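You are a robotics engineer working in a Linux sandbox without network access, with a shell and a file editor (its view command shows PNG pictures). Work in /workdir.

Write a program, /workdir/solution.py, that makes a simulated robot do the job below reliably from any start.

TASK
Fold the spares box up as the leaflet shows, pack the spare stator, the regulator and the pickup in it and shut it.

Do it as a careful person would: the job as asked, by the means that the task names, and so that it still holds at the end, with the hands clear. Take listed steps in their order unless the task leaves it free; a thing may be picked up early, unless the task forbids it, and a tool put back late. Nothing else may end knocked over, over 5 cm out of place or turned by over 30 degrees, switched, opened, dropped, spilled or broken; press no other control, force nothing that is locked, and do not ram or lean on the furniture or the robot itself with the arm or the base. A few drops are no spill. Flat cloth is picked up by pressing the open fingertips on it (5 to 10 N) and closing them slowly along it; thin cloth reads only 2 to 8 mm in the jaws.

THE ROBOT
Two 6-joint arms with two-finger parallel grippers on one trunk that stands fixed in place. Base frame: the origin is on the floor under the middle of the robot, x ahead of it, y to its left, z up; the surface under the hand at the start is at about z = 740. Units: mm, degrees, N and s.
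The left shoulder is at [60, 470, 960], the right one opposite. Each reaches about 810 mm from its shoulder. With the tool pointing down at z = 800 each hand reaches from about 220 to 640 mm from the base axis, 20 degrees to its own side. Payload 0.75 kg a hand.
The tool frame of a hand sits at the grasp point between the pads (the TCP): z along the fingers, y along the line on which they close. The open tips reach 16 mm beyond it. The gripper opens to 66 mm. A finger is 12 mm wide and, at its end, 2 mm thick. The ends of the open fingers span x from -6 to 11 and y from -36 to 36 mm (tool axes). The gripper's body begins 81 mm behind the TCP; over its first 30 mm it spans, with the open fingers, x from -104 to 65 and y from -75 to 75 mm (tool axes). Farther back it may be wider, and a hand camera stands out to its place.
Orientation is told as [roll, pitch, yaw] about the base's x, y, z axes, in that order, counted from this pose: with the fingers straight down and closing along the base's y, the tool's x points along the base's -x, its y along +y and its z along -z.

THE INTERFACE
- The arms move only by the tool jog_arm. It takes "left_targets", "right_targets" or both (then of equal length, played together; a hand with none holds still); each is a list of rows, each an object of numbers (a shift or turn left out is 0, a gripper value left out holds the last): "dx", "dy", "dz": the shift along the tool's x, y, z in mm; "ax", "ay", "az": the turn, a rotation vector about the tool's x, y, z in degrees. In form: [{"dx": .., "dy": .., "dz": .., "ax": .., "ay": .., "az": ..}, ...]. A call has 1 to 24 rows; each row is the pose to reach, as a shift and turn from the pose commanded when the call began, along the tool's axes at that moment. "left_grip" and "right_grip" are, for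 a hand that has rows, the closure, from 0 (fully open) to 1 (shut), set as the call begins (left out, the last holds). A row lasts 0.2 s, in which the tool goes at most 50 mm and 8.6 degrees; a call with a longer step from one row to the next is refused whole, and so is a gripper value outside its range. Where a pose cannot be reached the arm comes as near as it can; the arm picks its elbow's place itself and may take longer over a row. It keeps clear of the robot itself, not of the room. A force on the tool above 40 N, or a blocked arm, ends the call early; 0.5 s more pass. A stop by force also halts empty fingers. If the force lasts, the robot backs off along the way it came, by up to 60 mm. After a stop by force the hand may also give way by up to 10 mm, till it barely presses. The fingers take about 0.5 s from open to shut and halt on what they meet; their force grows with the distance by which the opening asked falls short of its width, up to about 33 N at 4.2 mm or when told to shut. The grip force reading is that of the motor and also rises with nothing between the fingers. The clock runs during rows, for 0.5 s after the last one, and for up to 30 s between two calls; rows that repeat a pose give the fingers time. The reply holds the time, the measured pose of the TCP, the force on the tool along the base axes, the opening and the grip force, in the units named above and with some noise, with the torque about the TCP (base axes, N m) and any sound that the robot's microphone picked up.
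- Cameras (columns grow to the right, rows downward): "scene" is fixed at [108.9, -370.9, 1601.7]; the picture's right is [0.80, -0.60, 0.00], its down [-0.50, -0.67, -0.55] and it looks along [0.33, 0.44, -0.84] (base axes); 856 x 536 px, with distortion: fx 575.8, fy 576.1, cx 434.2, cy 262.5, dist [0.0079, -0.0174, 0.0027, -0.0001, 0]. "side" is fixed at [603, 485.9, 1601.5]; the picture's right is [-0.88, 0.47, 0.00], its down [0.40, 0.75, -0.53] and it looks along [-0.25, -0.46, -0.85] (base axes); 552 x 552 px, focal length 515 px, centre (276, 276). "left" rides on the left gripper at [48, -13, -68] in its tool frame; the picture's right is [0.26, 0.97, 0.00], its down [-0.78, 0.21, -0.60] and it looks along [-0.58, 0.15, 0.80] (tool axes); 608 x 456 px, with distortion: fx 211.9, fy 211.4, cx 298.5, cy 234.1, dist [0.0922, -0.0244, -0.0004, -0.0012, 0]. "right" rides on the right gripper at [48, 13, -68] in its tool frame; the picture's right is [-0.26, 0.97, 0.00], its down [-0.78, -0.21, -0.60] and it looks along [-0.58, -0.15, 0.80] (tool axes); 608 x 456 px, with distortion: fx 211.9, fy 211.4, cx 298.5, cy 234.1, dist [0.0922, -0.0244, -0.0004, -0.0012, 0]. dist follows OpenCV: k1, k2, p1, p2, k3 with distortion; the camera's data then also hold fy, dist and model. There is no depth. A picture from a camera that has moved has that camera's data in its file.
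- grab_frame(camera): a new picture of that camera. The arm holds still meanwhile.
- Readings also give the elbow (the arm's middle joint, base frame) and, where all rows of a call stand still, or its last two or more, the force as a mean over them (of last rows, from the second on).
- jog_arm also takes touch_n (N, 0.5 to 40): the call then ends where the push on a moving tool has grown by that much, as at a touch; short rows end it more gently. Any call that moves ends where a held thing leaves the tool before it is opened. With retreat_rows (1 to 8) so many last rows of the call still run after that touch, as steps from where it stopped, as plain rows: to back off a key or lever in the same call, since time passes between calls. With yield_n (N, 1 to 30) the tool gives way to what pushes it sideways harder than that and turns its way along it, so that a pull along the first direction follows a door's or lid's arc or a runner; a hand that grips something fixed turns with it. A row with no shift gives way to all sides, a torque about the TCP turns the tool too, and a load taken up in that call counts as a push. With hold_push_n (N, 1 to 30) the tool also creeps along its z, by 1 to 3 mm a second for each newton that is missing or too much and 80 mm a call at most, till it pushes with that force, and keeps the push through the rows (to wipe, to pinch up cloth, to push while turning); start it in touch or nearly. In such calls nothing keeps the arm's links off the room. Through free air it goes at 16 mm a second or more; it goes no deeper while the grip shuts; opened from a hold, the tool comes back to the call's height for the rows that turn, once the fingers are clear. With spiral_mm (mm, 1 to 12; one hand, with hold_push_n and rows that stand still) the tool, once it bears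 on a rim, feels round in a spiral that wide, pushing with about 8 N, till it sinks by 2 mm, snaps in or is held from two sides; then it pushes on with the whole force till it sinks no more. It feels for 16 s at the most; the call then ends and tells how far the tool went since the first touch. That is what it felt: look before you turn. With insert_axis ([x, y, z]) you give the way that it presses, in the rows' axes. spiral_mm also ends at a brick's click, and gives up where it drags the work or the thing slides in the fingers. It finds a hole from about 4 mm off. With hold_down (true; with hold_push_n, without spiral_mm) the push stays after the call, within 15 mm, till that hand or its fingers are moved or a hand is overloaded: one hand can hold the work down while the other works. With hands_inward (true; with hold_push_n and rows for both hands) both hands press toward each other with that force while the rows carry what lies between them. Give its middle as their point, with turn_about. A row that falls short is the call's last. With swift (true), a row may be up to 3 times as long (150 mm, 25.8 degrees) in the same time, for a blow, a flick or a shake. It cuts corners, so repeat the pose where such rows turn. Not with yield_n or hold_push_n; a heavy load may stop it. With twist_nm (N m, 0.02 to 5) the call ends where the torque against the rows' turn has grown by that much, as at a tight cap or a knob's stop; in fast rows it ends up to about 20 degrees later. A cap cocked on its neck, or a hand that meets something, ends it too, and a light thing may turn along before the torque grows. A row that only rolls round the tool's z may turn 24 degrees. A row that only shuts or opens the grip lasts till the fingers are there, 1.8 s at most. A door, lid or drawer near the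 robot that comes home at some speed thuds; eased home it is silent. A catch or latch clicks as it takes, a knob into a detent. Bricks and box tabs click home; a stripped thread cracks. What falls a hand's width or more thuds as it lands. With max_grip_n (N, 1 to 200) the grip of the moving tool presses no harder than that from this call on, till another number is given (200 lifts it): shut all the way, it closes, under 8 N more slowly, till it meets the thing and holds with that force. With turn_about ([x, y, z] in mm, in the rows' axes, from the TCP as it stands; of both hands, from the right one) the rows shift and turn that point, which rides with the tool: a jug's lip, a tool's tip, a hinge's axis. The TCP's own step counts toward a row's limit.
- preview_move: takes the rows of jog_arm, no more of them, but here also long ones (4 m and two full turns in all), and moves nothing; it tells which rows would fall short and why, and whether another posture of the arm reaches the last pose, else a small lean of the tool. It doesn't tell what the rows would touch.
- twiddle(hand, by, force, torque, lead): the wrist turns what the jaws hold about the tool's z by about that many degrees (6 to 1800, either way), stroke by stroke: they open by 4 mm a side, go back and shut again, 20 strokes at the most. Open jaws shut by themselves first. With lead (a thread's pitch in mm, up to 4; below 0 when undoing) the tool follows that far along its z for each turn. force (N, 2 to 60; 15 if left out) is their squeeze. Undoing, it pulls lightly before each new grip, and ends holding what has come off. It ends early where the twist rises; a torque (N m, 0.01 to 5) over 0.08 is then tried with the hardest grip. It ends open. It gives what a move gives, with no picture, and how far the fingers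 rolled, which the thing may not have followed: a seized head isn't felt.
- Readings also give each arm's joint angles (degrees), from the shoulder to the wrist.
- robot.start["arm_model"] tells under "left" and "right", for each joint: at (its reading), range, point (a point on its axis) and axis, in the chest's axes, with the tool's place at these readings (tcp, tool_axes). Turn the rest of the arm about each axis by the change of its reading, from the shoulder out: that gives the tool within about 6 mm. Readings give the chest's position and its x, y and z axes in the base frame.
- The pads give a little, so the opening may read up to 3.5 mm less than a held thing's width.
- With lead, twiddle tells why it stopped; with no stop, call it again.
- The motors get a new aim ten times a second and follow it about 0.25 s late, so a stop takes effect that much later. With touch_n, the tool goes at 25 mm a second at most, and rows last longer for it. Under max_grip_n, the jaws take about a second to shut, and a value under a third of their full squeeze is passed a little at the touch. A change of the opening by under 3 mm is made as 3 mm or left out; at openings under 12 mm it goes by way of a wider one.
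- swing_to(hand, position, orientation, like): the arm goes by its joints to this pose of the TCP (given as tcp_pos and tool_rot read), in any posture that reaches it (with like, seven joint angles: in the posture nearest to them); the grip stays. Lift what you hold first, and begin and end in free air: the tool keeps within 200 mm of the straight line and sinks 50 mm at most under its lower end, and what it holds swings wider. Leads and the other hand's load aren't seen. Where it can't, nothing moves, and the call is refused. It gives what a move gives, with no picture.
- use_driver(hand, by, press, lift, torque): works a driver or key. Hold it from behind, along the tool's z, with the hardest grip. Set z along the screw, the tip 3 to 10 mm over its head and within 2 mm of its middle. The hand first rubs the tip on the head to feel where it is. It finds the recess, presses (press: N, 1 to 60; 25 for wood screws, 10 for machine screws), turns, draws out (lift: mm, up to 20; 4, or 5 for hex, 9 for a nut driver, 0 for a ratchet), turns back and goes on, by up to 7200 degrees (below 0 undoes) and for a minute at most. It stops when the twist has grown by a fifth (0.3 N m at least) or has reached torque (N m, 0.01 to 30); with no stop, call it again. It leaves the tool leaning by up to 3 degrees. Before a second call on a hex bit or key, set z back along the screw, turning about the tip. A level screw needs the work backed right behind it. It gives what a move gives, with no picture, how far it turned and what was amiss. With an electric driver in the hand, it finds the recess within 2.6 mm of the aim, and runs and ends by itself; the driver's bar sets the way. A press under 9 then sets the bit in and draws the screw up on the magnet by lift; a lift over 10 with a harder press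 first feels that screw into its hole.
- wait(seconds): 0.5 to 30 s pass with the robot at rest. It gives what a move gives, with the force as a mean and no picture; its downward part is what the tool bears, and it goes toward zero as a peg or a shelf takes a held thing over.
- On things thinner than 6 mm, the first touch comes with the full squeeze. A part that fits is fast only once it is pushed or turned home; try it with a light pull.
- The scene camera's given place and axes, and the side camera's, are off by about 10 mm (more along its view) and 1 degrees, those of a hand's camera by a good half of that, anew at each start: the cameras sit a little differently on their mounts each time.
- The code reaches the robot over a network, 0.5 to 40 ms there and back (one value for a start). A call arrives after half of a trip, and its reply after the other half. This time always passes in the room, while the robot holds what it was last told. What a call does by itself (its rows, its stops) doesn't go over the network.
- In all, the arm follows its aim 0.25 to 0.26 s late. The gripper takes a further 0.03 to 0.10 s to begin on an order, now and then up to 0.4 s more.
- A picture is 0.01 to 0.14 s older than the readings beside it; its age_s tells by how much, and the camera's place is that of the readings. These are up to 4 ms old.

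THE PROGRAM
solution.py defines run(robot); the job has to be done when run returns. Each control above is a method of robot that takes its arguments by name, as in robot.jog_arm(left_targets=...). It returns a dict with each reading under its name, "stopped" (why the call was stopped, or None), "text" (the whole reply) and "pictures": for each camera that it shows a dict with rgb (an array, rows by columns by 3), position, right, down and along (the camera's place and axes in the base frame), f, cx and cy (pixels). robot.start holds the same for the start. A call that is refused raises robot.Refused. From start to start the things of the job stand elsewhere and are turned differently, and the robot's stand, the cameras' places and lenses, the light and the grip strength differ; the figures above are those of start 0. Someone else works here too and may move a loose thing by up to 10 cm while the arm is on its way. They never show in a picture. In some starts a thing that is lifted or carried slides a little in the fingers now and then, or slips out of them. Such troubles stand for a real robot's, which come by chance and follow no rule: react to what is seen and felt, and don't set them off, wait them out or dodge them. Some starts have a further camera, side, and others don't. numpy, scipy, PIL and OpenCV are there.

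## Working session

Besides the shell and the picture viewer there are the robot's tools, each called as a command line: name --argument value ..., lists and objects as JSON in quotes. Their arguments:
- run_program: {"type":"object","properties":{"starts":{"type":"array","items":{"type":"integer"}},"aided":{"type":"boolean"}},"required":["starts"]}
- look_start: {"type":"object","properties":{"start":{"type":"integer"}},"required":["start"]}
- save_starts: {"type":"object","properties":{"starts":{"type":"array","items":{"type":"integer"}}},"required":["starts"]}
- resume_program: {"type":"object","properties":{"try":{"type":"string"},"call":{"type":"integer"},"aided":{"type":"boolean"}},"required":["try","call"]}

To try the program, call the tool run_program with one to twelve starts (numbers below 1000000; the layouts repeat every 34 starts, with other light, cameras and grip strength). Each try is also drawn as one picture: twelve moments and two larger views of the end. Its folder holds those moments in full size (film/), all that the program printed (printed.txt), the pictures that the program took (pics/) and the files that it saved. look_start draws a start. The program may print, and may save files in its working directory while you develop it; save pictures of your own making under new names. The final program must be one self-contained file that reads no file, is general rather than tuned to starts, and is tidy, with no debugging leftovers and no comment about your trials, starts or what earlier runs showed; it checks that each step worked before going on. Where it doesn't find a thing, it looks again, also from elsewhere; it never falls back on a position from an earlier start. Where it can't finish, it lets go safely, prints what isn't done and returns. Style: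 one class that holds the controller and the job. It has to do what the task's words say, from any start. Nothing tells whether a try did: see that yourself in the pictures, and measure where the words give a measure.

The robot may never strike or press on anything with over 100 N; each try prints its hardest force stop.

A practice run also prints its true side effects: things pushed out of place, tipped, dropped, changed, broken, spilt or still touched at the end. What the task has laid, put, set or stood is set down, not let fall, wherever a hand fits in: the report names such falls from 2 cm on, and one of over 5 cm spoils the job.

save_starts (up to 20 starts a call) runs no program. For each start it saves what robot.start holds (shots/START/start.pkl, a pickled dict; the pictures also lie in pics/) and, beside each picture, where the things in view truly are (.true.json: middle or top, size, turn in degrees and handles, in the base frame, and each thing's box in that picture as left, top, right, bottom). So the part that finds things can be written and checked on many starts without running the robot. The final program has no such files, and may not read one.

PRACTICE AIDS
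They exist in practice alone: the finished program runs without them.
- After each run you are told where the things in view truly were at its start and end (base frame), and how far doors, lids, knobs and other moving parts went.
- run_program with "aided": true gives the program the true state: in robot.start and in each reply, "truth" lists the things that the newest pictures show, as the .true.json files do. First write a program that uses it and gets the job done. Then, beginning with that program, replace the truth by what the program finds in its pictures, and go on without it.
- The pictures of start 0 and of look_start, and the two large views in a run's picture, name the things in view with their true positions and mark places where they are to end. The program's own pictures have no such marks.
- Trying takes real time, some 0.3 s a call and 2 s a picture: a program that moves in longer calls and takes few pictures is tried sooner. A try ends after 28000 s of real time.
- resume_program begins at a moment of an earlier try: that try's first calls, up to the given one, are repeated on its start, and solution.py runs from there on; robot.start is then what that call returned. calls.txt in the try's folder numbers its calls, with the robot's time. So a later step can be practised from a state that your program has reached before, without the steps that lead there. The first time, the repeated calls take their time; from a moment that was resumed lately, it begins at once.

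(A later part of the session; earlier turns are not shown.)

run_program --starts '[323,324,326,327,328,329,330,331,332,333,334,335]' --aided true

```text
start 323: the program ran to its end; ended at 1186 s after 830 calls; force stops 0; side effects: none; picture: runs/093_start323/film.png
truly, at the start (base frame, mm): spares box middle [483.0, 232.0, 741.0], turned 6.0 degrees; spare stator middle [539.0, -62.0, 753.0], turned 159.0 degrees; spares box inside top [483.0, 234.0, 743.0], turned 6.0 degrees; regulator middle [327.0, -107.0, 751.0], turned 111.0 degrees; pickup middle [362.0, -26.0, 750.0], turned -175.0 degrees; spares box left side middle [362.0, 219.0, 741.0], turned to 0.0 degrees (shut 90.0, open 0.0); spares box left back ear middle [351.0, 320.0, 741.0], turned to 0.0 degrees (shut 90.0, open 0.0); spares box left front ear middle [373.0, 117.0, 741.0], turned to -0.0 degrees (shut 90.0, open 0.0); spares box inner wall middle [501.0, 74.0, 741.0], turned to -0.0 degrees (shut 90.0, open 0.0); spares box back wall middle [472.0, 334.0, 741.0], turned to -0.0 degrees (shut 90.0, open 0.0); spares box front wall middle [494.0, 131.0, 741.0], turned to -0.0 degrees (shut 90.0, open 0.0); spares box wall top middle [498.0, 102.0, 741.0], turned to -0.0 degrees (shut 90.0, open 0.0); spares box left lid wing middle [351.0, 421.0, 741.0], turned to 0.0 degrees (shut 90.0, open 0.0); spares box lid middle [462.0, 430.0, 741.0], turned to 0.0 degrees (shut 90.0, open 0.0); spares box right side middle [605.0, 246.0, 741.0], turned to 0.0 degrees (shut 90.0, open 0.0); spares box right back ear middle [594.0, 347.0, 741.0], turned to 0.0 degrees (shut 90.0, open 0.0)
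truly, at the end (base frame, mm): spares box middle [391.0, -92.0, 741.0], turned 1.0 degrees; spares box inside top [391.0, -91.0, 743.0], turned 1.0 degrees; spares box wall top middle [392.0, -166.0, 793.0], turned to 80.3 degrees (shut 90.0, open 0.0); spares box front wall middle [392.0, -169.0, 767.0], turned to 89.5 degrees (shut 90.0, open 0.0); spares box lid flap middle [392.0, -157.0, 773.0], turned to 87.6 degrees (shut 90.0, open 0.0); spares box inner wall middle [392.0, -162.0, 769.0], turned to 98.8 degrees (shut 90.0, open 0.0); spares box lid middle [391.0, -85.0, 793.0], turned to 92.0 degrees (shut 90.0, open 0.0); spares box left lid wing middle [299.0, -90.0, 774.0], turned to 88.5 degrees (shut 90.0, open 0.0); spares box left side middle [295.0, -94.0, 767.0], turned to 89.8 degrees (shut 90.0, open 0.0); nozzle cap middle [376.0, -504.0, 757.0], turned 93.0 degrees; nozzle cap middle [310.0, -504.0, 757.0], turned 90.0 degrees; nozzle middle [460.0, -495.0, 764.0], turned 90.0 degrees; spares box right lid wing middle [483.0, -87.0, 774.0], turned to 89.5 degrees (shut 90.0, open 0.0); spares box right side middle [488.0, -91.0, 767.0], turned to 89.8 degrees (shut 90.0, open 0.0); nozzle middle [460.0, -545.0, 764.0], turned 90.0 degrees; spares box back wall middle [390.0, -15.0, 767.0], turned to 87.5 degrees (shut 90.0, open 0.0)
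truly, parts that move: spares box left side turns from 90 (shut) to 0 (open) degrees: 0 at the start, 0 to 161.7 on the way, 89.8 at the end; spares box left back ear turns from 90 (shut) to 0 (open) degrees: 0 at the start, -78.9 to 162.9 on the way, 89.4 at the end; spares box left front ear turns from 90 (shut) to 0 (open) degrees: -0 at the start, -78.9 to 166.9 on the way, 89.6 at the end; spares box inner wall turns from 90 (shut) to 0 (open) degrees: -0 at the start, -0 to 106.5 on the way, 98.8 at the end; spares box back wall turns from 90 (shut) to 0 (open) degrees: -0 at the start, -2.5 to 90.5 on the way, 87.5 at the end; spares box front wall turns from 90 (shut) to 0 (open) degrees: -0 at the start, -3.1 to 90.6 on the way, 89.5 at the end; spares box wall top turns from 90 (shut) to 0 (open) degrees: -0 at the start, -0.6 to 97.9 on the way, 80.3 at the end; spares box left lid wing turns from 90 (shut) to 0 (open) degrees: 0 at the start, 0 to 172 on the way, 88.5 at the end
Trying to pack the stator: stopped in row 4 (right hand): the held thing left the tool; the commanded pose is now the measured one.
Trying to pack the regulator: stopped in row 4 (right hand): the held thing left the tool; the commanded pose is now the measured one.
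DONE 830

start 324: the program ran to its end; ended at 1172 s after 820 calls; force stops 0; side effects: none; picture: runs/093_start324/film.png
truly, at the start (base frame, mm): spares box middle [335.0, 206.0, 741.0], turned 9.0 degrees; spare stator middle [503.0, -90.0, 753.0], turned 176.0 degrees; spares box inside top [335.0, 208.0, 743.0], turned 9.0 degrees; regulator middle [291.0, -180.0, 751.0], turned 9.0 degrees; pickup middle [439.0, 3.0, 750.0], turned 49.0 degrees; spares box right side middle [455.0, 226.0, 741.0], turned to 0.0 degrees (shut 90.0, open 0.0); spares box front wall middle [352.0, 105.0, 741.0], turned to -0.0 degrees (shut 90.0, open 0.0); spares box back wall middle [318.0, 307.0, 741.0], turned to -0.0 degrees (shut 90.0, open 0.0); spares box wall top middle [357.0, 77.0, 741.0], turned to -0.0 degrees (shut 90.0, open 0.0); spares box right front ear middle [472.0, 125.0, 741.0], turned to -0.0 degrees (shut 90.0, open 0.0); spares box inner wall middle [361.0, 49.0, 741.0], turned to -0.0 degrees (shut 90.0, open 0.0); spares box right back ear middle [438.0, 326.0, 741.0], turned to 0.0 degrees (shut 90.0, open 0.0); spares box left side middle [214.0, 186.0, 741.0], turned to 0.0 degrees (shut 90.0, open 0.0); spares box left front ear middle [231.0, 85.0, 741.0], turned to -0.0 degrees (shut 90.0, open 0.0); spares box left back ear middle [198.0, 286.0, 741.0], turned to 0.0 degrees (shut 90.0, open 0.0); spares box lid middle [302.0, 402.0, 741.0], turned to 0.0 degrees (shut 90.0, open 0.0)
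truly, at the end (base frame, mm): spares box inside top [384.0, -82.0, 743.0], turned 2.0 degrees; spares box wall top middle [387.0, -157.0, 793.0], turned to 80.0 degrees (shut 90.0, open 0.0); spares box front wall middle [388.0, -161.0, 767.0], turned to 89.5 degrees (shut 90.0, open 0.0); spares box inner wall middle [387.0, -154.0, 769.0], turned to 99.0 degrees (shut 90.0, open 0.0); spares box lid flap middle [387.0, -149.0, 768.0], turned to 85.9 degrees (shut 90.0, open 0.0); spares box lid middle [384.0, -77.0, 791.0], turned to 93.9 degrees (shut 90.0, open 0.0); spares box left side middle [288.0, -88.0, 767.0], turned to 89.9 degrees (shut 90.0, open 0.0); spares box left lid wing middle [292.0, -83.0, 771.0], turned to 88.9 degrees (shut 90.0, open 0.0); spares box right lid wing middle [476.0, -76.0, 771.0], turned to 89.3 degrees (shut 90.0, open 0.0); spares box right side middle [481.0, -80.0, 767.0], turned to 89.9 degrees (shut 90.0, open 0.0); nozzle middle [410.0, -545.0, 764.0], turned 90.0 degrees; nozzle cap middle [326.0, -554.0, 757.0], turned 93.0 degrees; nozzle cap middle [260.0, -554.0, 757.0], turned 90.0 degrees; spares box back wall middle [381.0, -6.0, 767.0], turned to 87.6 degrees (shut 90.0, open 0.0); primer bottle middle [495.0, -575.0, 785.0], turned -90.0 degrees; nozzle middle [410.0, -595.0, 764.0], turned 90.0 degrees
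truly, parts that move: spares box right side turns from 90 (shut) to 0 (open) degrees: 0 at the start, 0 to 161.5 on the way, 89.9 at the end; spares box front wall turns from 90 (shut) to 0 (open) degrees: -0 at the start, -2.8 to 90.6 on the way, 89.5 at the end; spares box back wall turns from 90 (shut) to 0 (open) degrees: -0 at the start, -4 to 90.5 on the way, 87.6 at the end; spares box wall top turns from 90 (shut) to 0 (open) degrees: -0 at the start, -0.6 to 98.4 on the way, 80 at the end; spares box right front ear turns from 90 (shut) to 0 (open) degrees: -0 at the start, -78.9 to 161.8 on the way, 89.6 at the end; spares box inner wall turns from 90 (shut) to 0 (open) degrees: -0 at the start, -0 to 109.8 on the way, 99 at the end; spares box right back ear turns from 90 (shut) to 0 (open) degrees: 0 at the start, -78.9 to 164.2 on the way, 89.5 at the end; spares box left side turns from 90 (shut) to 0 (open) degrees: 0 at the start, 0 to 162 on the way, 89.9 at the end
Trying to move the regulator out of the way: the jaws missed the regulator.
DONE 820

start 326: the program ran to its end; ended at 1168 s after 837 calls; force stops 0; side effects: none; picture: runs/093_start326/film.png
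truly, at the start (base frame, mm): spares box middle [498.0, 253.0, 741.0], turned 22.0 degrees; spare stator middle [562.0, -245.0, 753.0], turned 39.0 degrees; spares box inside top [498.0, 255.0, 743.0], turned 22.0 degrees; regulator middle [419.0, -214.0, 751.0], turned 35.0 degrees; pickup middle [443.0, -17.0, 750.0], turned -108.0 degrees; spares box left side middle [385.0, 207.0, 741.0], turned to 0.0 degrees (shut 90.0, open 0.0); spares box left back ear middle [347.0, 301.0, 741.0], turned to 0.0 degrees (shut 90.0, open 0.0); spares box back wall middle [460.0, 348.0, 741.0], turned to -0.0 degrees (shut 90.0, open 0.0); spares box left front ear middle [425.0, 112.0, 741.0], turned to -0.0 degrees (shut 90.0, open 0.0); spares box front wall middle [537.0, 159.0, 741.0], turned to -0.0 degrees (shut 90.0, open 0.0); spares box wall top middle [548.0, 132.0, 741.0], turned to -0.0 degrees (shut 90.0, open 0.0); spares box left lid wing middle [318.0, 398.0, 741.0], turned to 0.0 degrees (shut 90.0, open 0.0); spares box lid middle [423.0, 438.0, 741.0], turned to 0.0 degrees (shut 90.0, open 0.0); spares box right side middle [611.0, 300.0, 741.0], turned to 0.0 degrees (shut 90.0, open 0.0); spares box inner wall middle [559.0, 106.0, 741.0], turned to -0.0 degrees (shut 90.0, open 0.0); spares box right back ear middle [573.0, 394.0, 741.0], turned to 0.0 degrees (shut 90.0, open 0.0)
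truly, at the end (base frame, mm): spares box middle [393.0, -73.0, 741.0], turned 2.0 degrees; spares box inside top [393.0, -72.0, 743.0], turned 2.0 degrees; spares box wall top middle [395.0, -147.0, 793.0], turned to 80.6 degrees (shut 90.0, open 0.0); spares box front wall middle [395.0, -150.0, 767.0], turned to 89.5 degrees (shut 90.0, open 0.0); spares box lid flap middle [395.0, -138.0, 774.0], turned to 88.1 degrees (shut 90.0, open 0.0); spares box inner wall middle [395.0, -143.0, 769.0], turned to 98.5 degrees (shut 90.0, open 0.0); spares box lid middle [392.0, -66.0, 794.0], turned to 91.5 degrees (shut 90.0, open 0.0); spares box left lid wing middle [300.0, -72.0, 774.0], turned to 89.1 degrees (shut 90.0, open 0.0); spares box left side middle [296.0, -76.0, 767.0], turned to 89.8 degrees (shut 90.0, open 0.0); spares box right lid wing middle [485.0, -67.0, 774.0], turned to 89.3 degrees (shut 90.0, open 0.0); spares box right side middle [489.0, -70.0, 767.0], turned to 89.8 degrees (shut 90.0, open 0.0); nozzle cap middle [360.0, -554.0, 757.0], turned 90.0 degrees; nozzle cap middle [426.0, -554.0, 757.0], turned 93.0 degrees; nozzle middle [510.0, -545.0, 764.0], turned 90.0 degrees; spares box back wall middle [390.0, 5.0, 767.0], turned to 87.4 degrees (shut 90.0, open 0.0); nozzle middle [510.0, -595.0, 764.0], turned 90.0 degrees
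truly, parts that move: spares box left side turns from 90 (shut) to 0 (open) degrees: 0 at the start, 0 to 161.4 on the way, 89.8 at the end; spares box left back ear turns from 90 (shut) to 0 (open) degrees: 0 at the start, -78.9 to 163.2 on the way, 89.4 at the end; spares box back wall turns from 90 (shut) to 0 (open) degrees: -0 at the start, -2.8 to 90.5 on the way, 87.4 at the end; spares box left front ear turns from 90 (shut) to 0 (open) degrees: -0 at the start, -78.9 to 163.3 on the way, 89.6 at the end; spares box front wall turns from 90 (shut) to 0 (open) degrees: -0 at the start, -2.3 to 90.6 on the way, 89.5 at the end; spares box wall top turns from 90 (shut) to 0 (open) degrees: -0 at the start, -0.6 to 98.5 on the way, 80.6 at the end; spares box left lid wing turns from 90 (shut) to 0 (open) degrees: 0 at the start, 0 to 172 on the way, 89.1 at the end; spares box lid turns from 90 (shut) to 0 (open) degrees: 0 at the start, -0.2 to 92.4 on the way, 91.5 at the end
DONE 837

start 327: the program ran to its end; ended at 1231 s after 918 calls; force stops 1, the hardest at 40 N; side effects: none; picture: runs/093_start327/film.png
truly, at the start (base frame, mm): spares box middle [342.0, 137.0, 741.0], turned 7.0 degrees; spare stator middle [545.0, -172.0, 753.0], turned 39.0 degrees; spares box inside top [341.0, 139.0, 743.0], turned 7.0 degrees; regulator middle [364.0, -158.0, 751.0], turned 154.0 degrees; pickup middle [423.0, -306.0, 750.0], turned 137.0 degrees; spares box front wall middle [355.0, 36.0, 741.0], turned to -0.0 degrees (shut 90.0, open 0.0); spares box left side middle [220.0, 121.0, 741.0], turned to 0.0 degrees (shut 90.0, open 0.0); spares box back wall middle [328.0, 238.0, 741.0], turned to -0.0 degrees (shut 90.0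, open 0.0); spares box wall top middle [359.0, 7.0, 741.0], turned to -0.0 degrees (shut 90.0, open 0.0); spares box right side middle [463.0, 153.0, 741.0], turned to 0.0 degrees (shut 90.0, open 0.0); spares box left front ear middle [234.0, 20.0, 741.0], turned to -0.0 degrees (shut 90.0, open 0.0); spares box inner wall middle [362.0, -21.0, 741.0], turned to -0.0 degrees (shut 90.0, open 0.0); spares box left back ear middle [207.0, 222.0, 741.0], turned to 0.0 degrees (shut 90.0, open 0.0); spares box right front ear middle [476.0, 51.0, 741.0], turned to -0.0 degrees (shut 90.0, open 0.0); spares box right back ear middle [449.0, 254.0, 741.0], turned to 0.0 degrees (shut 90.0, open 0.0); spares box lid middle [316.0, 335.0, 741.0], turned to 0.0 degrees (shut 90.0, open 0.0)
truly, at the end (base frame, mm): spares box middle [386.0, -78.0, 741.0], turned 2.0 degrees; spares box inside top [386.0, -77.0, 743.0], turned 2.0 degrees; spares box wall top middle [389.0, -152.0, 793.0], turned to 79.4 degrees (shut 90.0, open 0.0); spares box front wall middle [389.0, -155.0, 767.0], turned to 89.5 degrees (shut 90.0, open 0.0); spares box inner wall middle [389.0, -148.0, 769.0], turned to 99.6 degrees (shut 90.0, open 0.0); spares box lid flap middle [389.0, -144.0, 770.0], turned to 86.9 degrees (shut 90.0, open 0.0); spares box lid middle [386.0, -71.0, 792.0], turned to 92.8 degrees (shut 90.0, open 0.0); spares box left lid wing middle [294.0, -78.0, 773.0], turned to 88.0 degrees (shut 90.0, open 0.0); spares box left side middle [290.0, -82.0, 767.0], turned to 89.9 degrees (shut 90.0, open 0.0); spares box right lid wing middle [479.0, -71.0, 772.0], turned to 88.6 degrees (shut 90.0, open 0.0); spares box right side middle [483.0, -75.0, 767.0], turned to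 89.9 degrees (shut 90.0, open 0.0); spares box back wall middle [383.0, -1.0, 767.0], turned to 87.5 degrees (shut 90.0, open 0.0); leaflet middle [699.0, 155.0, 873.0], turned -88.0 degrees; nozzle middle [410.0, -695.0, 764.0], turned 90.0 degrees; nozzle cap middle [326.0, -704.0, 757.0], turned 93.0 degrees
truly, parts that move: spares box front wall turns from 90 (shut) to 0 (open) degrees: -0 at the start, -2.5 to 90.6 on the way, 89.5 at the end; spares box left side turns from 90 (shut) to 0 (open) degrees: 0 at the start, 0 to 161.6 on the way, 89.9 at the end; spares box back wall turns from 90 (shut) to 0 (open) degrees: -0 at the start, -3 to 90.5 on the way, 87.5 at the end; spares box wall top turns from 90 (shut) to 0 (open) degrees: -0 at the start, -0.6 to 98.4 on the way, 79.4 at the end; spares box right side turns from 90 (shut) to 0 (open) degrees: 0 at the start, 0 to 161.5 on the way, 89.9 at the end; spares box left front ear turns from 90 (shut) to 0 (open) degrees: -0 at the start, -78.9 to 163.2 on the way, 89.6 at the end; spares box inner wall turns from 90 (shut) to 0 (open) degrees: -0 at the start, -0 to 109.1 on the way, 99.6 at the end; spares box left back ear turns from 90 (shut) to 0 (open) degrees: 0 at the start, -78.8 to 163.7 on the way, 89.5 at the end
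Trying to raise the near side: stopped in row 3 (right hand): the force on the tool passed its limit at 40 N (the readings are from after the stop); the commanded pose is now the measured one.
DONE 918

start 328: the program ran to its end; ended at 1132 s after 818 calls; force stops 1, the hardest at 40 N; side effects: none; picture: runs/093_start328/film.png
truly, at the start (base frame, mm): spares box middle [389.0, 154.0, 741.0], turned -4.0 degrees; spare stator middle [407.0, -248.0, 753.0], turned -22.0 degrees; spares box inside top [389.0, 156.0, 743.0], turned -4.0 degrees; regulator middle [317.0, -140.0, 751.0], turned -121.0 degrees; pickup middle [508.0, -217.0, 750.0], turned -168.0 degrees; spares box left side middle [267.0, 163.0, 741.0], turned to 0.0 degrees (shut 90.0, open 0.0); spares box front wall middle [381.0, 52.0, 741.0], turned to -0.0 degrees (shut 90.0, open 0.0); spares box left front ear middle [260.0, 61.0, 741.0], turned to -0.0 degrees (shut 90.0, open 0.0); spares box wall top middle [379.0, 23.0, 741.0], turned to -0.0 degrees (shut 90.0, open 0.0); spares box back wall middle [396.0, 256.0, 741.0], turned to -0.0 degrees (shut 90.0, open 0.0); spares box left back ear middle [274.0, 265.0, 741.0], turned to 0.0 degrees (shut 90.0, open 0.0); spares box inner wall middle [377.0, -5.0, 741.0], turned to -0.0 degrees (shut 90.0, open 0.0); spares box right side middle [510.0, 145.0, 741.0], turned to 0.0 degrees (shut 90.0, open 0.0); spares box right front ear middle [503.0, 43.0, 741.0], turned to -0.0 degrees (shut 90.0, open 0.0); spares box right back ear middle [518.0, 247.0, 741.0], turned to 0.0 degrees (shut 90.0, open 0.0); spares box lid middle [403.0, 353.0, 741.0], turned to 0.0 degrees (shut 90.0, open 0.0)
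truly, at the end (base frame, mm): spares box middle [393.0, -88.0, 741.0], turned 1.0 degrees; spares box inside top [393.0, -87.0, 743.0], turned 1.0 degrees; spares box wall top middle [394.0, -162.0, 793.0], turned to 80.8 degrees (shut 90.0, open 0.0); spares box front wall middle [394.0, -165.0, 767.0], turned to 89.5 degrees (shut 90.0, open 0.0); spares box lid flap middle [394.0, -154.0, 773.0], turned to 87.7 degrees (shut 90.0, open 0.0); spares box inner wall middle [394.0, -158.0, 768.0], turned to 98.3 degrees (shut 90.0, open 0.0); spares box lid middle [393.0, -81.0, 793.0], turned to 91.9 degrees (shut 90.0, open 0.0); spares box left lid wing middle [301.0, -86.0, 774.0], turned to 90.0 degrees (shut 90.0, open 0.0); spares box left side middle [296.0, -90.0, 767.0], turned to 89.6 degrees (shut 90.0, open 0.0); spares box right lid wing middle [485.0, -83.0, 774.0], turned to 89.3 degrees (shut 90.0, open 0.0); spares box right side middle [489.0, -87.0, 767.0], turned to 89.6 degrees (shut 90.0, open 0.0); spares box back wall middle [391.0, -11.0, 767.0], turned to 87.5 degrees (shut 90.0, open 0.0); nozzle cap middle [376.0, -604.0, 757.0], turned 93.0 degrees; nozzle cap middle [310.0, -604.0, 757.0], turned 90.0 degrees; nozzle middle [460.0, -595.0, 764.0], turned 90.0 degrees; nozzle middle [460.0, -645.0, 764.0], turned 90.0 degrees
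truly, parts that move: spares box left side turns from 90 (shut) to 0 (open) degrees: 0 at the start, 0 to 161.4 on the way, 89.6 at the end; spares box front wall turns from 90 (shut) to 0 (open) degrees: -0 at the start, -3.1 to 90.6 on the way, 89.5 at the end; spares box left front ear turns from 90 (shut) to 0 (open) degrees: -0 at the start, -78.9 to 163.5 on the way, 89.6 at the end; spares box wall top turns from 90 (shut) to 0 (open) degrees: -0 at the start, -0.6 to 98.4 on the way, 80.8 at the end; spares box back wall turns from 90 (shut) to 0 (open) degrees: -0 at the start, -3.3 to 90.5 on the way, 87.5 at the end; spares box left back ear turns from 90 (shut) to 0 (open) degrees: 0 at the start, -78.9 to 163.2 on the way, 89.4 at the end; spares box inner wall turns from 90 (shut) to 0 (open) degrees: -0 at the start, -0 to 107.1 on the way, 98.3 at the end; spares box right side turns from 90 (shut) to 0 (open) degrees: 0 at the start, 0 to 160.9 on the way, 89.6 at the end
Trying to raise the near side: stopped in row 3 (right hand): the force on the tool passed its limit at 40 N (the readings are from after the stop); the commanded pose is now the measured one.
DONE 818

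start 329: the program ran to its end; ended at 1126 s after 810 calls; force stops 1, the hardest at 40 N; side effects: none; picture: runs/093_start329/film.png
truly, at the start (base frame, mm): spares box middle [430.0, 122.0, 741.0], turned 3.0 degrees; spare stator middle [599.0, -248.0, 753.0], turned 130.0 degrees; spares box inside top [430.0, 123.0, 743.0], turned 3.0 degrees; regulator middle [348.0, -217.0, 751.0], turned -84.0 degrees; pickup middle [399.0, -141.0, 750.0], turned -99.0 degrees; spares box left front ear middle [313.0, 13.0, 741.0], turned to -0.0 degrees (shut 90.0, open 0.0); spares box left side middle [308.0, 116.0, 741.0], turned to 0.0 degrees (shut 90.0, open 0.0); spares box front wall middle [434.0, 19.0, 741.0], turned to -0.0 degrees (shut 90.0, open 0.0); spares box wall top middle [436.0, -9.0, 741.0], turned to -0.0 degrees (shut 90.0, open 0.0); spares box inner wall middle [437.0, -38.0, 741.0], turned to -0.0 degrees (shut 90.0, open 0.0); spares box left back ear middle [303.0, 218.0, 741.0], turned to 0.0 degrees (shut 90.0, open 0.0); spares box back wall middle [425.0, 224.0, 741.0], turned to -0.0 degrees (shut 90.0, open 0.0); spares box right front ear middle [556.0, 25.0, 741.0], turned to -0.0 degrees (shut 90.0, open 0.0); spares box right side middle [552.0, 127.0, 741.0], turned to 0.0 degrees (shut 90.0, open 0.0); spares box right back ear middle [547.0, 229.0, 741.0], turned to 0.0 degrees (shut 90.0, open 0.0); nozzle middle [460.0, -595.0, 764.0], turned 90.0 degrees
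truly, at the end (base frame, mm): spares box middle [399.0, -86.0, 741.0], turned 0.0 degrees; spares box inside top [399.0, -84.0, 743.0], turned 0.0 degrees; spares box wall top middle [399.0, -160.0, 793.0], turned to 80.6 degrees (shut 90.0, open 0.0); spares box front wall middle [399.0, -163.0, 767.0], turned to 89.5 degrees (shut 90.0, open 0.0); spares box inner wall middle [399.0, -156.0, 769.0], turned to 98.5 degrees (shut 90.0, open 0.0); spares box lid flap middle [399.0, -151.0, 768.0], turned to 86.2 degrees (shut 90.0, open 0.0); spares box lid middle [399.0, -79.0, 791.0], turned to 93.6 degrees (shut 90.0, open 0.0); spares box left side middle [303.0, -86.0, 767.0], turned to 89.6 degrees (shut 90.0, open 0.0); spares box left lid wing middle [307.0, -81.0, 771.0], turned to 88.9 degrees (shut 90.0, open 0.0); spares box right lid wing middle [492.0, -82.0, 771.0], turned to 88.9 degrees (shut 90.0, open 0.0); spares box right side middle [496.0, -86.0, 767.0], turned to 90.0 degrees (shut 90.0, open 0.0); spares box back wall middle [400.0, -8.0, 767.0], turned to 87.6 degrees (shut 90.0, open 0.0); nozzle cap middle [376.0, -604.0, 757.0], turned 93.0 degrees; nozzle cap middle [310.0, -604.0, 757.0], turned 90.0 degrees; nozzle middle [460.0, -595.0, 764.0], turned 90.0 degrees; nozzle middle [460.0, -645.0, 764.0], turned 90.0 degrees
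truly, parts that move: spares box left front ear turns from 90 (shut) to 0 (open) degrees: -0 at the start, -78.8 to 164 on the way, 89.6 at the end; spares box left side turns from 90 (shut) to 0 (open) degrees: 0 at the start, 0 to 161.3 on the way, 89.6 at the end; spares box front wall turns from 90 (shut) to 0 (open) degrees: -0 at the start, -6.1 to 90.6 on the way, 89.5 at the end; spares box wall top turns from 90 (shut) to 0 (open) degrees: -0 at the start, -0.6 to 98.5 on the way, 80.6 at the end; spares box inner wall turns from 90 (shut) to 0 (open) degrees: -0 at the start, -0.2 to 108.9 on the way, 98.5 at the end; spares box left back ear turns from 90 (shut) to 0 (open) degrees: 0 at the start, -78.9 to 163.7 on the way, 89.4 at the end; spares box back wall turns from 90 (shut) to 0 (open) degrees: -0 at the start, -3.3 to 90.5 on the way, 87.6 at the end; spares box right front ear turns from 90 (shut) to 0 (open) degrees: -0 at the start, -77.1 to 164.7 on the way, 89.6 at the end
Trying to raise the near side: stopped in row 3 (right hand): the force on the tool passed its limit at 40 N (the readings are from after the stop); the commanded pose is now the measured one.
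DONE 810

start 330: the program ran to its end; ended at 1075 s after 779 calls; force stops 0; side effects: none; picture: runs/093_start330/film.png
truly, at the start (base frame, mm): spares box middle [405.0, 136.0, 741.0], turned 26.0 degrees; spare stator middle [536.0, -95.0, 753.0], turned 160.0 degrees; spares box inside top [404.0, 138.0, 743.0], turned 26.0 degrees; regulator middle [315.0, -99.0, 751.0], turned 115.0 degrees; pickup middle [334.0, -261.0, 750.0], turned 156.0 degrees; spares box back wall middle [359.0, 228.0, 741.0], turned to -0.0 degrees (shut 90.0, open 0.0); spares box left side middle [295.0, 82.0, 741.0], turned to 0.0 degrees (shut 90.0, open 0.0); spares box front wall middle [450.0, 45.0, 741.0], turned to -0.0 degrees (shut 90.0, open 0.0); spares box right side middle [514.0, 191.0, 741.0], turned to 0.0 degrees (shut 90.0, open 0.0); spares box left back ear middle [250.0, 173.0, 741.0], turned to 0.0 degrees (shut 90.0, open 0.0); spares box wall top middle [463.0, 19.0, 741.0], turned to -0.0 degrees (shut 90.0, open 0.0); spares box right back ear middle [469.0, 282.0, 741.0], turned to 0.0 degrees (shut 90.0, open 0.0); spares box left front ear middle [341.0, -10.0, 741.0], turned to -0.0 degrees (shut 90.0, open 0.0); spares box inner wall middle [476.0, -7.0, 741.0], turned to -0.0 degrees (shut 90.0, open 0.0); spares box right front ear middle [559.0, 99.0, 741.0], turned to -0.0 degrees (shut 90.0, open 0.0); spares box lid middle [316.0, 315.0, 741.0], turned to 0.0 degrees (shut 90.0, open 0.0)
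truly, at the end (base frame, mm): spares box middle [397.0, -78.0, 741.0], turned 1.0 degrees; spares box inside top [397.0, -76.0, 743.0], turned 1.0 degrees; spares box wall top middle [398.0, -151.0, 793.0], turned to 79.8 degrees (shut 90.0, open 0.0); spares box front wall middle [399.0, -154.0, 767.0], turned to 89.5 degrees (shut 90.0, open 0.0); spares box inner wall middle [398.0, -147.0, 769.0], turned to 99.2 degrees (shut 90.0, open 0.0); spares box lid flap middle [398.0, -143.0, 770.0], turned to 86.7 degrees (shut 90.0, open 0.0); spares box lid middle [396.0, -71.0, 792.0], turned to 93.1 degrees (shut 90.0, open 0.0); spares box left lid wing middle [304.0, -76.0, 772.0], turned to 88.7 degrees (shut 90.0, open 0.0); spares box left side middle [300.0, -80.0, 767.0], turned to 89.9 degrees (shut 90.0, open 0.0); spares box right lid wing middle [489.0, -71.0, 772.0], turned to 89.1 degrees (shut 90.0, open 0.0); spares box right side middle [493.0, -75.0, 767.0], turned to 89.8 degrees (shut 90.0, open 0.0); nozzle middle [410.0, -545.0, 764.0], turned 90.0 degrees; nozzle cap middle [326.0, -554.0, 757.0], turned 93.0 degrees; nozzle cap middle [260.0, -554.0, 757.0], turned 90.0 degrees; spares box back wall middle [395.0, 0.0, 767.0], turned to 87.5 degrees (shut 90.0, open 0.0); primer bottle middle [495.0, -575.0, 785.0], turned -90.0 degrees
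truly, parts that move: spares box back wall turns from 90 (shut) to 0 (open) degrees: -0 at the start, -2.3 to 90.5 on the way, 87.5 at the end; spares box left side turns from 90 (shut) to 0 (open) degrees: 0 at the start, 0 to 161.8 on the way, 89.9 at the end; spares box front wall turns from 90 (shut) to 0 (open) degrees: -0 at the start, -2.5 to 90.6 on the way, 89.5 at the end; spares box right side turns from 90 (shut) to 0 (open) degrees: 0 at the start, 0 to 161.1 on the way, 89.8 at the end; spares box left back ear turns from 90 (shut) to 0 (open) degrees: 0 at the start, -78.9 to 163.5 on the way, 89.5 at the end; spares box wall top turns from 90 (shut) to 0 (open) degrees: -0 at the start, -0.6 to 98.5 on the way, 79.8 at the end; spares box right back ear turns from 90 (shut) to 0 (open) degrees: 0 at the start, -78.5 to 163.6 on the way, 89.5 at the end; spares box left front ear turns from 90 (shut) to 0 (open) degrees: -0 at the start, -78.9 to 163 on the way, 89.6 at the end
DONE 779

start 331: the program ran to its end; ended at 1134 s after 842 calls; force stops 0; side effects: none; picture: runs/093_start331/film.png
truly, at the start (base frame, mm): spares box middle [373.0, 216.0, 741.0], turned 12.0 degrees; spare stator middle [432.0, -44.0, 753.0], turned -68.0 degrees; spares box inside top [372.0, 217.0, 743.0], turned 12.0 degrees; regulator middle [432.0, -171.0, 751.0], turned -111.0 degrees; pickup middle [310.0, -70.0, 750.0], turned -145.0 degrees; spares box inner wall middle [406.0, 60.0, 741.0], turned to -0.0 degrees (shut 90.0, open 0.0); spares box wall top middle [400.0, 87.0, 741.0], turned to -0.0 degrees (shut 90.0, open 0.0); spares box left front ear middle [275.0, 90.0, 741.0], turned to -0.0 degrees (shut 90.0, open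 0.0); spares box left side middle [253.0, 190.0, 741.0], turned to 0.0 degrees (shut 90.0, open 0.0); spares box front wall middle [394.0, 116.0, 741.0], turned to -0.0 degrees (shut 90.0, open 0.0); spares box left back ear middle [232.0, 290.0, 741.0], turned to 0.0 degrees (shut 90.0, open 0.0); spares box back wall middle [351.0, 316.0, 741.0], turned to -0.0 degrees (shut 90.0, open 0.0); spares box right side middle [492.0, 241.0, 741.0], turned to 0.0 degrees (shut 90.0, open 0.0); spares box right front ear middle [513.0, 141.0, 741.0], turned to -0.0 degrees (shut 90.0, open 0.0); spares box right back ear middle [471.0, 341.0, 741.0], turned to 0.0 degrees (shut 90.0, open 0.0); spares box left lid wing middle [221.0, 390.0, 741.0], turned to 0.0 degrees (shut 90.0, open 0.0)
truly, at the end (base frame, mm): spares box middle [388.0, -93.0, 741.0], turned 3.0 degrees; spares box inside top [388.0, -91.0, 743.0], turned 3.0 degrees; spares box wall top middle [392.0, -166.0, 793.0], turned to 79.4 degrees (shut 90.0, open 0.0); spares box left front ear middle [324.0, -169.0, 767.0], turned to 89.6 degrees (shut 90.0, open 0.0); spares box front wall middle [392.0, -169.0, 767.0], turned to 89.5 degrees (shut 90.0, open 0.0); spares box inner wall middle [392.0, -162.0, 769.0], turned to 99.7 degrees (shut 90.0, open 0.0); spares box lid flap middle [391.0, -158.0, 771.0], turned to 87.1 degrees (shut 90.0, open 0.0); spares box lid middle [388.0, -86.0, 792.0], turned to 92.6 degrees (shut 90.0, open 0.0); spares box left lid wing middle [296.0, -93.0, 773.0], turned to 88.9 degrees (shut 90.0, open 0.0); spares box left side middle [292.0, -97.0, 767.0], turned to 89.9 degrees (shut 90.0, open 0.0); spares box right lid wing middle [480.0, -85.0, 773.0], turned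 to 89.1 degrees (shut 90.0, open 0.0); spares box right side middle [485.0, -88.0, 767.0], turned to 89.8 degrees (shut 90.0, open 0.0); nozzle middle [410.0, -545.0, 764.0], turned 90.0 degrees; nozzle cap middle [326.0, -554.0, 757.0], turned 93.0 degrees; nozzle cap middle [260.0, -554.0, 757.0], turned 90.0 degrees; spares box back wall middle [385.0, -15.0, 767.0], turned to 87.5 degrees (shut 90.0, open 0.0)
truly, parts that move: spares box inner wall turns from 90 (shut) to 0 (open) degrees: -0 at the start, -0 to 107.7 on the way, 99.7 at the end; spares box wall top turns from 90 (shut) to 0 (open) degrees: -0 at the start, -0.6 to 97 on the way, 79.4 at the end; spares box left front ear turns from 90 (shut) to 0 (open) degrees: -0 at the start, -78.9 to 164.8 on the way, 89.6 at the end; spares box left side turns from 90 (shut) to 0 (open) degrees: 0 at the start, 0 to 161.7 on the way, 89.9 at the end; spares box front wall turns from 90 (shut) to 0 (open) degrees: -0 at the start, -6.3 to 91.1 on the way, 89.5 at the end; spares box left back ear turns from 90 (shut) to 0 (open) degrees: 0 at the start, -78.9 to 163.7 on the way, 89.5 at the end; spares box back wall turns from 90 (shut) to 0 (open) degrees: -0 at the start, -2.9 to 90.5 on the way, 87.5 at the end; spares box right side turns from 90 (shut) to 0 (open) degrees: 0 at the start, 0 to 161.1 on the way, 89.8 at the end
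DONE 842

start 332: the program ran to its end; ended at 1058 s after 760 calls; force stops 0; side effects: none; picture: runs/093_start332/film.png
truly, at the start (base frame, mm): spares box middle [379.0, 133.0, 741.0], turned -2.0 degrees; spare stator middle [486.0, -184.0, 753.0], turned -84.0 degrees; spares box inside top [379.0, 135.0, 743.0], turned -2.0 degrees; regulator middle [386.0, -225.0, 751.0], turned 98.0 degrees; pickup middle [379.0, -114.0, 750.0], turned -70.0 degrees; spares box back wall middle [383.0, 235.0, 741.0], turned to -0.0 degrees (shut 90.0, open 0.0); spares box right side middle [501.0, 129.0, 741.0], turned to 0.0 degrees (shut 90.0, open 0.0); spares box front wall middle [376.0, 31.0, 741.0], turned to -0.0 degrees (shut 90.0, open 0.0); spares box right back ear middle [505.0, 230.0, 741.0], turned to 0.0 degrees (shut 90.0, open 0.0); spares box left side middle [257.0, 138.0, 741.0], turned to 0.0 degrees (shut 90.0, open 0.0); spares box wall top middle [375.0, 2.0, 741.0], turned to -0.0 degrees (shut 90.0, open 0.0); spares box left back ear middle [261.0, 239.0, 741.0], turned to 0.0 degrees (shut 90.0, open 0.0); spares box right front ear middle [498.0, 26.0, 741.0], turned to -0.0 degrees (shut 90.0, open 0.0); spares box lid middle [387.0, 332.0, 741.0], turned to 0.0 degrees (shut 90.0, open 0.0); spares box inner wall middle [373.0, -26.0, 741.0], turned to -0.0 degrees (shut 90.0, open 0.0); spares box left front ear middle [254.0, 35.0, 741.0], turned to -0.0 degrees (shut 90.0, open 0.0)
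truly, at the end (base frame, mm): spares box middle [392.0, -89.0, 741.0], turned 1.0 degrees; spares box inside top [392.0, -87.0, 743.0], turned 1.0 degrees; spares box wall top middle [393.0, -162.0, 793.0], turned to 78.4 degrees (shut 90.0, open 0.0); spares box left front ear middle [326.0, -163.0, 767.0], turned to 89.6 degrees (shut 90.0, open 0.0); spares box front wall middle [393.0, -165.0, 767.0], turned to 89.6 degrees (shut 90.0, open 0.0); spares box inner wall middle [393.0, -158.0, 769.0], turned to 100.6 degrees (shut 90.0, open 0.0); spares box lid flap middle [393.0, -154.0, 769.0], turned to 86.5 degrees (shut 90.0, open 0.0); spares box lid middle [392.0, -81.0, 791.0], turned to 93.2 degrees (shut 90.0, open 0.0); spares box left lid wing middle [299.0, -86.0, 772.0], turned to 88.2 degrees (shut 90.0, open 0.0); spares box left side middle [296.0, -90.0, 767.0], turned to 89.9 degrees (shut 90.0, open 0.0); spares box right lid wing middle [484.0, -83.0, 772.0], turned to 89.0 degrees (shut 90.0, open 0.0); spares box right side middle [489.0, -87.0, 767.0], turned to 89.8 degrees (shut 90.0, open 0.0); spares box back wall middle [391.0, -11.0, 767.0], turned to 87.6 degrees (shut 90.0, open 0.0); nozzle cap middle [376.0, -604.0, 757.0], turned 93.0 degrees; nozzle cap middle [310.0, -604.0, 757.0], turned 90.0 degrees; nozzle middle [460.0, -595.0, 764.0], turned 90.0 degrees
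truly, parts that move: spares box back wall turns from 90 (shut) to 0 (open) degrees: -0 at the start, -3 to 90.5 on the way, 87.6 at the end; spares box right side turns from 90 (shut) to 0 (open) degrees: 0 at the start, 0 to 161.5 on the way, 89.8 at the end; spares box front wall turns from 90 (shut) to 0 (open) degrees: -0 at the start, -2.7 to 90.6 on the way, 89.6 at the end; spares box right back ear turns from 90 (shut) to 0 (open) degrees: 0 at the start, -78.9 to 164.5 on the way, 89.5 at the end; spares box left side turns from 90 (shut) to 0 (open) degrees: 0 at the start, 0 to 161.5 on the way, 89.9 at the end; spares box wall top turns from 90 (shut) to 0 (open) degrees: -0 at the start, -0.7 to 98.4 on the way, 78.4 at the end; spares box left back ear turns from 90 (shut) to 0 (open) degrees: 0 at the start, -78.9 to 163.5 on the way, 89.5 at the end; spares box right front ear turns from 90 (shut) to 0 (open) degrees: -0 at the start, -78.8 to 164.4 on the way, 89.6 at the end
DONE 760

start 333: the program ran to its end; ended at 1141 s after 806 calls; force stops 1, the hardest at 40 N; side effects: none; picture: runs/093_start333/film.png
truly, at the start (base frame, mm): spares box middle [385.0, 11.0, 741.0], turned 21.0 degrees; spare stator middle [524.0, -324.0, 753.0], turned -143.0 degrees; spares box inside top [384.0, 13.0, 743.0], turned 21.0 degrees; regulator middle [374.0, -292.0, 751.0], turned 101.0 degrees; pickup middle [486.0, -209.0, 750.0], turned 10.0 degrees; spares box back wall middle [349.0, 107.0, 741.0], turned to -0.0 degrees (shut 90.0, open 0.0); spares box left side middle [270.0, -31.0, 741.0], turned to 0.0 degrees (shut 90.0, open 0.0); spares box front wall middle [421.0, -84.0, 741.0], turned to -0.0 degrees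 (shut 90.0, open 0.0); spares box left back ear middle [235.0, 64.0, 741.0], turned to 0.0 degrees (shut 90.0, open 0.0); spares box wall top middle [431.0, -111.0, 741.0], turned to -0.0 degrees (shut 90.0, open 0.0); spares box left front ear middle [306.0, -127.0, 741.0], turned to -0.0 degrees (shut 90.0, open 0.0); spares box right side middle [499.0, 54.0, 741.0], turned to 0.0 degrees (shut 90.0, open 0.0); spares box right back ear middle [463.0, 150.0, 741.0], turned to 0.0 degrees (shut 90.0, open 0.0); spares box inner wall middle [441.0, -138.0, 741.0], turned to -0.0 degrees (shut 90.0, open 0.0); spares box lid middle [315.0, 198.0, 741.0], turned to 0.0 degrees (shut 90.0, open 0.0); spares box right front ear middle [535.0, -42.0, 741.0], turned to -0.0 degrees (shut 90.0, open 0.0)
truly, at the end (base frame, mm): spares box middle [393.0, -76.0, 741.0], turned 1.0 degrees; spares box inside top [393.0, -75.0, 743.0], turned 1.0 degrees; spares box wall top middle [395.0, -150.0, 793.0], turned to 80.6 degrees (shut 90.0, open 0.0); spares box front wall middle [395.0, -153.0, 767.0], turned to 89.5 degrees (shut 90.0, open 0.0); spares box lid flap middle [395.0, -142.0, 774.0], turned to 88.1 degrees (shut 90.0, open 0.0); spares box inner wall middle [395.0, -146.0, 769.0], turned to 98.5 degrees (shut 90.0, open 0.0); spares box lid middle [393.0, -69.0, 794.0], turned to 91.4 degrees (shut 90.0, open 0.0); spares box left lid wing middle [301.0, -75.0, 775.0], turned to 89.1 degrees (shut 90.0, open 0.0); spares box left side middle [297.0, -79.0, 767.0], turned to 90.0 degrees (shut 90.0, open 0.0); spares box right lid wing middle [485.0, -70.0, 775.0], turned to 89.6 degrees (shut 90.0, open 0.0); spares box right side middle [490.0, -74.0, 767.0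], turned to 90.1 degrees (shut 90.0, open 0.0); spares box back wall middle [391.0, 1.0, 767.0], turned to 87.4 degrees (shut 90.0, open 0.0); leaflet middle [693.0, 198.0, 873.0], turned -99.0 degrees; nozzle middle [410.0, -695.0, 764.0], turned 90.0 degrees
truly, parts that move: spares box back wall turns from 90 (shut) to 0 (open) degrees: -0 at the start, -3.4 to 90.5 on the way, 87.4 at the end; spares box left side turns from 90 (shut) to 0 (open) degrees: 0 at the start, 0 to 161.9 on the way, 90 at the end; spares box front wall turns from 90 (shut) to 0 (open) degrees: -0 at the start, -2.7 to 90.6 on the way, 89.5 at the end; spares box left back ear turns from 90 (shut) to 0 (open) degrees: 0 at the start, -78.9 to 164.3 on the way, 89.5 at the end; spares box wall top turns from 90 (shut) to 0 (open) degrees: -0 at the start, -0.5 to 98.5 on the way, 80.6 at the end; spares box left front ear turns from 90 (shut) to 0 (open) degrees: -0 at the start, -78.9 to 163.3 on the way, 89.6 at the end; spares box right side turns from 90 (shut) to 0 (open) degrees: 0 at the start, 0 to 161.1 on the way, 90.1 at the end; spares box right back ear turns from 90 (shut) to 0 (open) degrees: 0 at the start, -78.3 to 164.9 on the way, 89.5 at the end
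Trying to turn the ears in: stopped in row 1 (left hand): the force on the tool passed its limit at 40 N (the readings are from after the stop); the commanded pose is now the measured one.
Trying to pack the stator: stopped in row 4 (right hand): the held thing left the tool; the commanded pose is now the measured one.
DONE 806

start 334: the program ran to its end; ended at 1134 s after 838 calls; force stops 1, the hardest at 40 N; side effects: none; picture: runs/093_start334/film.png
truly, at the start (base frame, mm): spares box middle [417.0, 54.0, 741.0], turned 37.0 degrees; spare stator middle [587.0, -237.0, 753.0], turned -157.0 degrees; spares box inside top [416.0, 55.0, 743.0], turned 37.0 degrees; regulator middle [433.0, -309.0, 751.0], turned 101.0 degrees; pickup middle [294.0, -228.0, 750.0], turned 107.0 degrees; spares box back wall middle [355.0, 135.0, 741.0], turned to -0.0 degrees (shut 90.0, open 0.0); spares box left back ear middle [258.0, 61.0, 741.0], turned to 0.0 degrees (shut 90.0, open 0.0); spares box left side middle [319.0, -20.0, 741.0], turned to 0.0 degrees (shut 90.0, open 0.0); spares box lid middle [296.0, 213.0, 741.0], turned to -0.0 degrees (shut 90.0, open 0.0); spares box left lid wing middle [205.0, 148.0, 741.0], turned to 0.0 degrees (shut 90.0, open 0.0); spares box right back ear middle [452.0, 208.0, 741.0], turned to 0.0 degrees (shut 90.0, open 0.0); spares box right side middle [514.0, 127.0, 741.0], turned to -0.0 degrees (shut 90.0, open 0.0); spares box front wall middle [478.0, -28.0, 741.0], turned to -0.0 degrees (shut 90.0, open 0.0); spares box right lid wing middle [383.0, 282.0, 741.0], turned to 0.0 degrees (shut 90.0, open 0.0); spares box left front ear middle [381.0, -102.0, 741.0], turned to -0.0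 degrees (shut 90.0, open 0.0); spares box wall top middle [496.0, -51.0, 741.0], turned to -0.0 degrees (shut 90.0, open 0.0)
truly, at the end (base frame, mm): spares box middle [388.0, -85.0, 741.0], turned 0.0 degrees; spares box inside top [388.0, -83.0, 743.0], turned 0.0 degrees; spares box wall top middle [388.0, -158.0, 793.0], turned to 80.6 degrees (shut 90.0, open 0.0); spares box front wall middle [387.0, -162.0, 767.0], turned to 89.5 degrees (shut 90.0, open 0.0); spares box lid flap middle [388.0, -150.0, 775.0], turned to 88.2 degrees (shut 90.0, open 0.0); spares box inner wall middle [388.0, -155.0, 769.0], turned to 98.5 degrees (shut 90.0, open 0.0); spares box lid middle [388.0, -78.0, 794.0], turned to 91.3 degrees (shut 90.0, open 0.0); spares box left lid wing middle [295.0, -81.0, 775.0], turned to 88.9 degrees (shut 90.0, open 0.0); spares box left side middle [291.0, -85.0, 767.0], turned to 89.8 degrees (shut 90.0, open 0.0); spares box right lid wing middle [480.0, -81.0, 775.0], turned to 89.2 degrees (shut 90.0, open 0.0); spares box right side middle [484.0, -85.0, 767.0], turned to 89.8 degrees (shut 90.0, open 0.0); spares box back wall middle [388.0, -7.0, 767.0], turned to 87.4 degrees (shut 90.0, open 0.0); nozzle cap middle [376.0, -704.0, 757.0], turned 93.0 degrees; nozzle middle [460.0, -695.0, 764.0], turned 90.0 degrees
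truly, parts that move: spares box back wall turns from 90 (shut) to 0 (open) degrees: -0 at the start, -4.6 to 90.5 on the way, 87.4 at the end; spares box left back ear turns from 90 (shut) to 0 (open) degrees: 0 at the start, -78.9 to 162.5 on the way, 89.4 at the end; spares box left side turns from 90 (shut) to 0 (open) degrees: 0 at the start, 0 to 161.3 on the way, 89.8 at the end; spares box lid turns from 90 (shut) to 0 (open) degrees: -0 at the start, -0.3 to 92.2 on the way, 91.3 at the end; spares box left lid wing turns from 90 (shut) to 0 (open) degrees: 0 at the start, 0 to 172 on the way, 88.9 at the end; spares box right back ear turns from 90 (shut) to 0 (open) degrees: 0 at the start, -78 to 163.1 on the way, 89.4 at the end; spares box right side turns from 90 (shut) to 0 (open) degrees: -0 at the start, -0 to 161 on the way, 89.8 at the end; spares box front wall turns from 90 (shut) to 0 (open) degrees: -0 at the start, -2.9 to 90.6 on the way, 89.5 at the end
Trying to turn the ears in: stopped in row 3 (left hand): the force on the tool passed its limit at 40 N (the readings are from after the stop); the commanded pose is now the measured one.
DONE 838

start 335: the program ran to its end; ended at 1049 s after 757 calls; force stops 0; side effects: none; picture: runs/093_start335/film.png
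truly, at the start (base frame, mm): spares box middle [328.0, 116.0, 741.0], turned 19.0 degrees; spare stator middle [325.0, -299.0, 753.0], turned -151.0 degrees; spares box inside top [328.0, 118.0, 743.0], turned 19.0 degrees; regulator middle [359.0, -182.0, 751.0], turned -76.0 degrees; pickup middle [484.0, -172.0, 750.0], turned -163.0 degrees; spares box front wall middle [361.0, 20.0, 741.0], turned to -0.0 degrees (shut 90.0, open 0.0); spares box wall top middle [371.0, -8.0, 741.0], turned to -0.0 degrees (shut 90.0, open 0.0); spares box inner wall middle [380.0, -35.0, 741.0], turned to -0.0 degrees (shut 90.0, open 0.0); spares box left side middle [213.0, 77.0, 741.0], turned to 0.0 degrees (shut 90.0, open 0.0); spares box right side middle [444.0, 156.0, 741.0], turned to 0.0 degrees (shut 90.0, open 0.0); spares box left front ear middle [246.0, -20.0, 741.0], turned to -0.0 degrees (shut 90.0, open 0.0); spares box right front ear middle [477.0, 59.0, 741.0], turned to -0.0 degrees (shut 90.0, open 0.0); spares box back wall middle [295.0, 213.0, 741.0], turned to -0.0 degrees (shut 90.0, open 0.0); spares box left back ear middle [180.0, 173.0, 741.0], turned to 0.0 degrees (shut 90.0, open 0.0); spares box right back ear middle [411.0, 252.0, 741.0], turned to 0.0 degrees (shut 90.0, open 0.0); leaflet middle [647.0, 120.0, 873.0], turned -81.0 degrees
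truly, at the end (base frame, mm): spares box middle [389.0, -81.0, 741.0], turned 1.0 degrees; spares box inside top [389.0, -79.0, 743.0], turned 1.0 degrees; spares box wall top middle [391.0, -154.0, 793.0], turned to 79.6 degrees (shut 90.0, open 0.0); spares box front wall middle [391.0, -158.0, 767.0], turned to 89.5 degrees (shut 90.0, open 0.0); spares box inner wall middle [390.0, -151.0, 769.0], turned to 99.5 degrees (shut 90.0, open 0.0); spares box lid flap middle [390.0, -146.0, 772.0], turned to 87.3 degrees (shut 90.0, open 0.0); spares box lid middle [389.0, -74.0, 793.0], turned to 92.3 degrees (shut 90.0, open 0.0); spares box left lid wing middle [296.0, -79.0, 773.0], turned to 88.6 degrees (shut 90.0, open 0.0); spares box left side middle [292.0, -83.0, 767.0], turned to 89.9 degrees (shut 90.0, open 0.0); spares box right lid wing middle [481.0, -75.0, 773.0], turned to 89.6 degrees (shut 90.0, open 0.0); spares box right side middle [485.0, -78.0, 767.0], turned to 89.8 degrees (shut 90.0, open 0.0); spares box back wall middle [387.0, -3.0, 767.0], turned to 87.5 degrees (shut 90.0, open 0.0); leaflet middle [653.0, 119.0, 873.0], turned -82.0 degrees; nozzle middle [360.0, -645.0, 764.0], turned 90.0 degrees; nozzle cap middle [276.0, -654.0, 757.0], turned 93.0 degrees; primer bottle middle [445.0, -675.0, 785.0], turned -90.0 degrees
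truly, parts that move: spares box front wall turns from 90 (shut) to 0 (open) degrees: -0 at the start, -2.4 to 90.6 on the way, 89.5 at the end; spares box wall top turns from 90 (shut) to 0 (open) degrees: -0 at the start, -0.5 to 98.5 on the way, 79.6 at the end; spares box inner wall turns from 90 (shut) to 0 (open) degrees: -0 at the start, -0 to 110.9 on the way, 99.5 at the end; spares box left side turns from 90 (shut) to 0 (open) degrees: 0 at the start, 0 to 161.8 on the way, 89.9 at the end; spares box right side turns from 90 (shut) to 0 (open) degrees: 0 at the start, 0 to 161.1 on the way, 89.8 at the end; spares box left front ear turns from 90 (shut) to 0 (open) degrees: -0 at the start, -78.9 to 163.3 on the way, 89.6 at the end; spares box right front ear turns from 90 (shut) to 0 (open) degrees: -0 at the start, -78.5 to 162.5 on the way, 89.6 at the end; spares box back wall turns from 90 (shut) to 0 (open) degrees: -0 at the start, -2.2 to 90.5 on the way, 87.5 at the end
DONE 757
```

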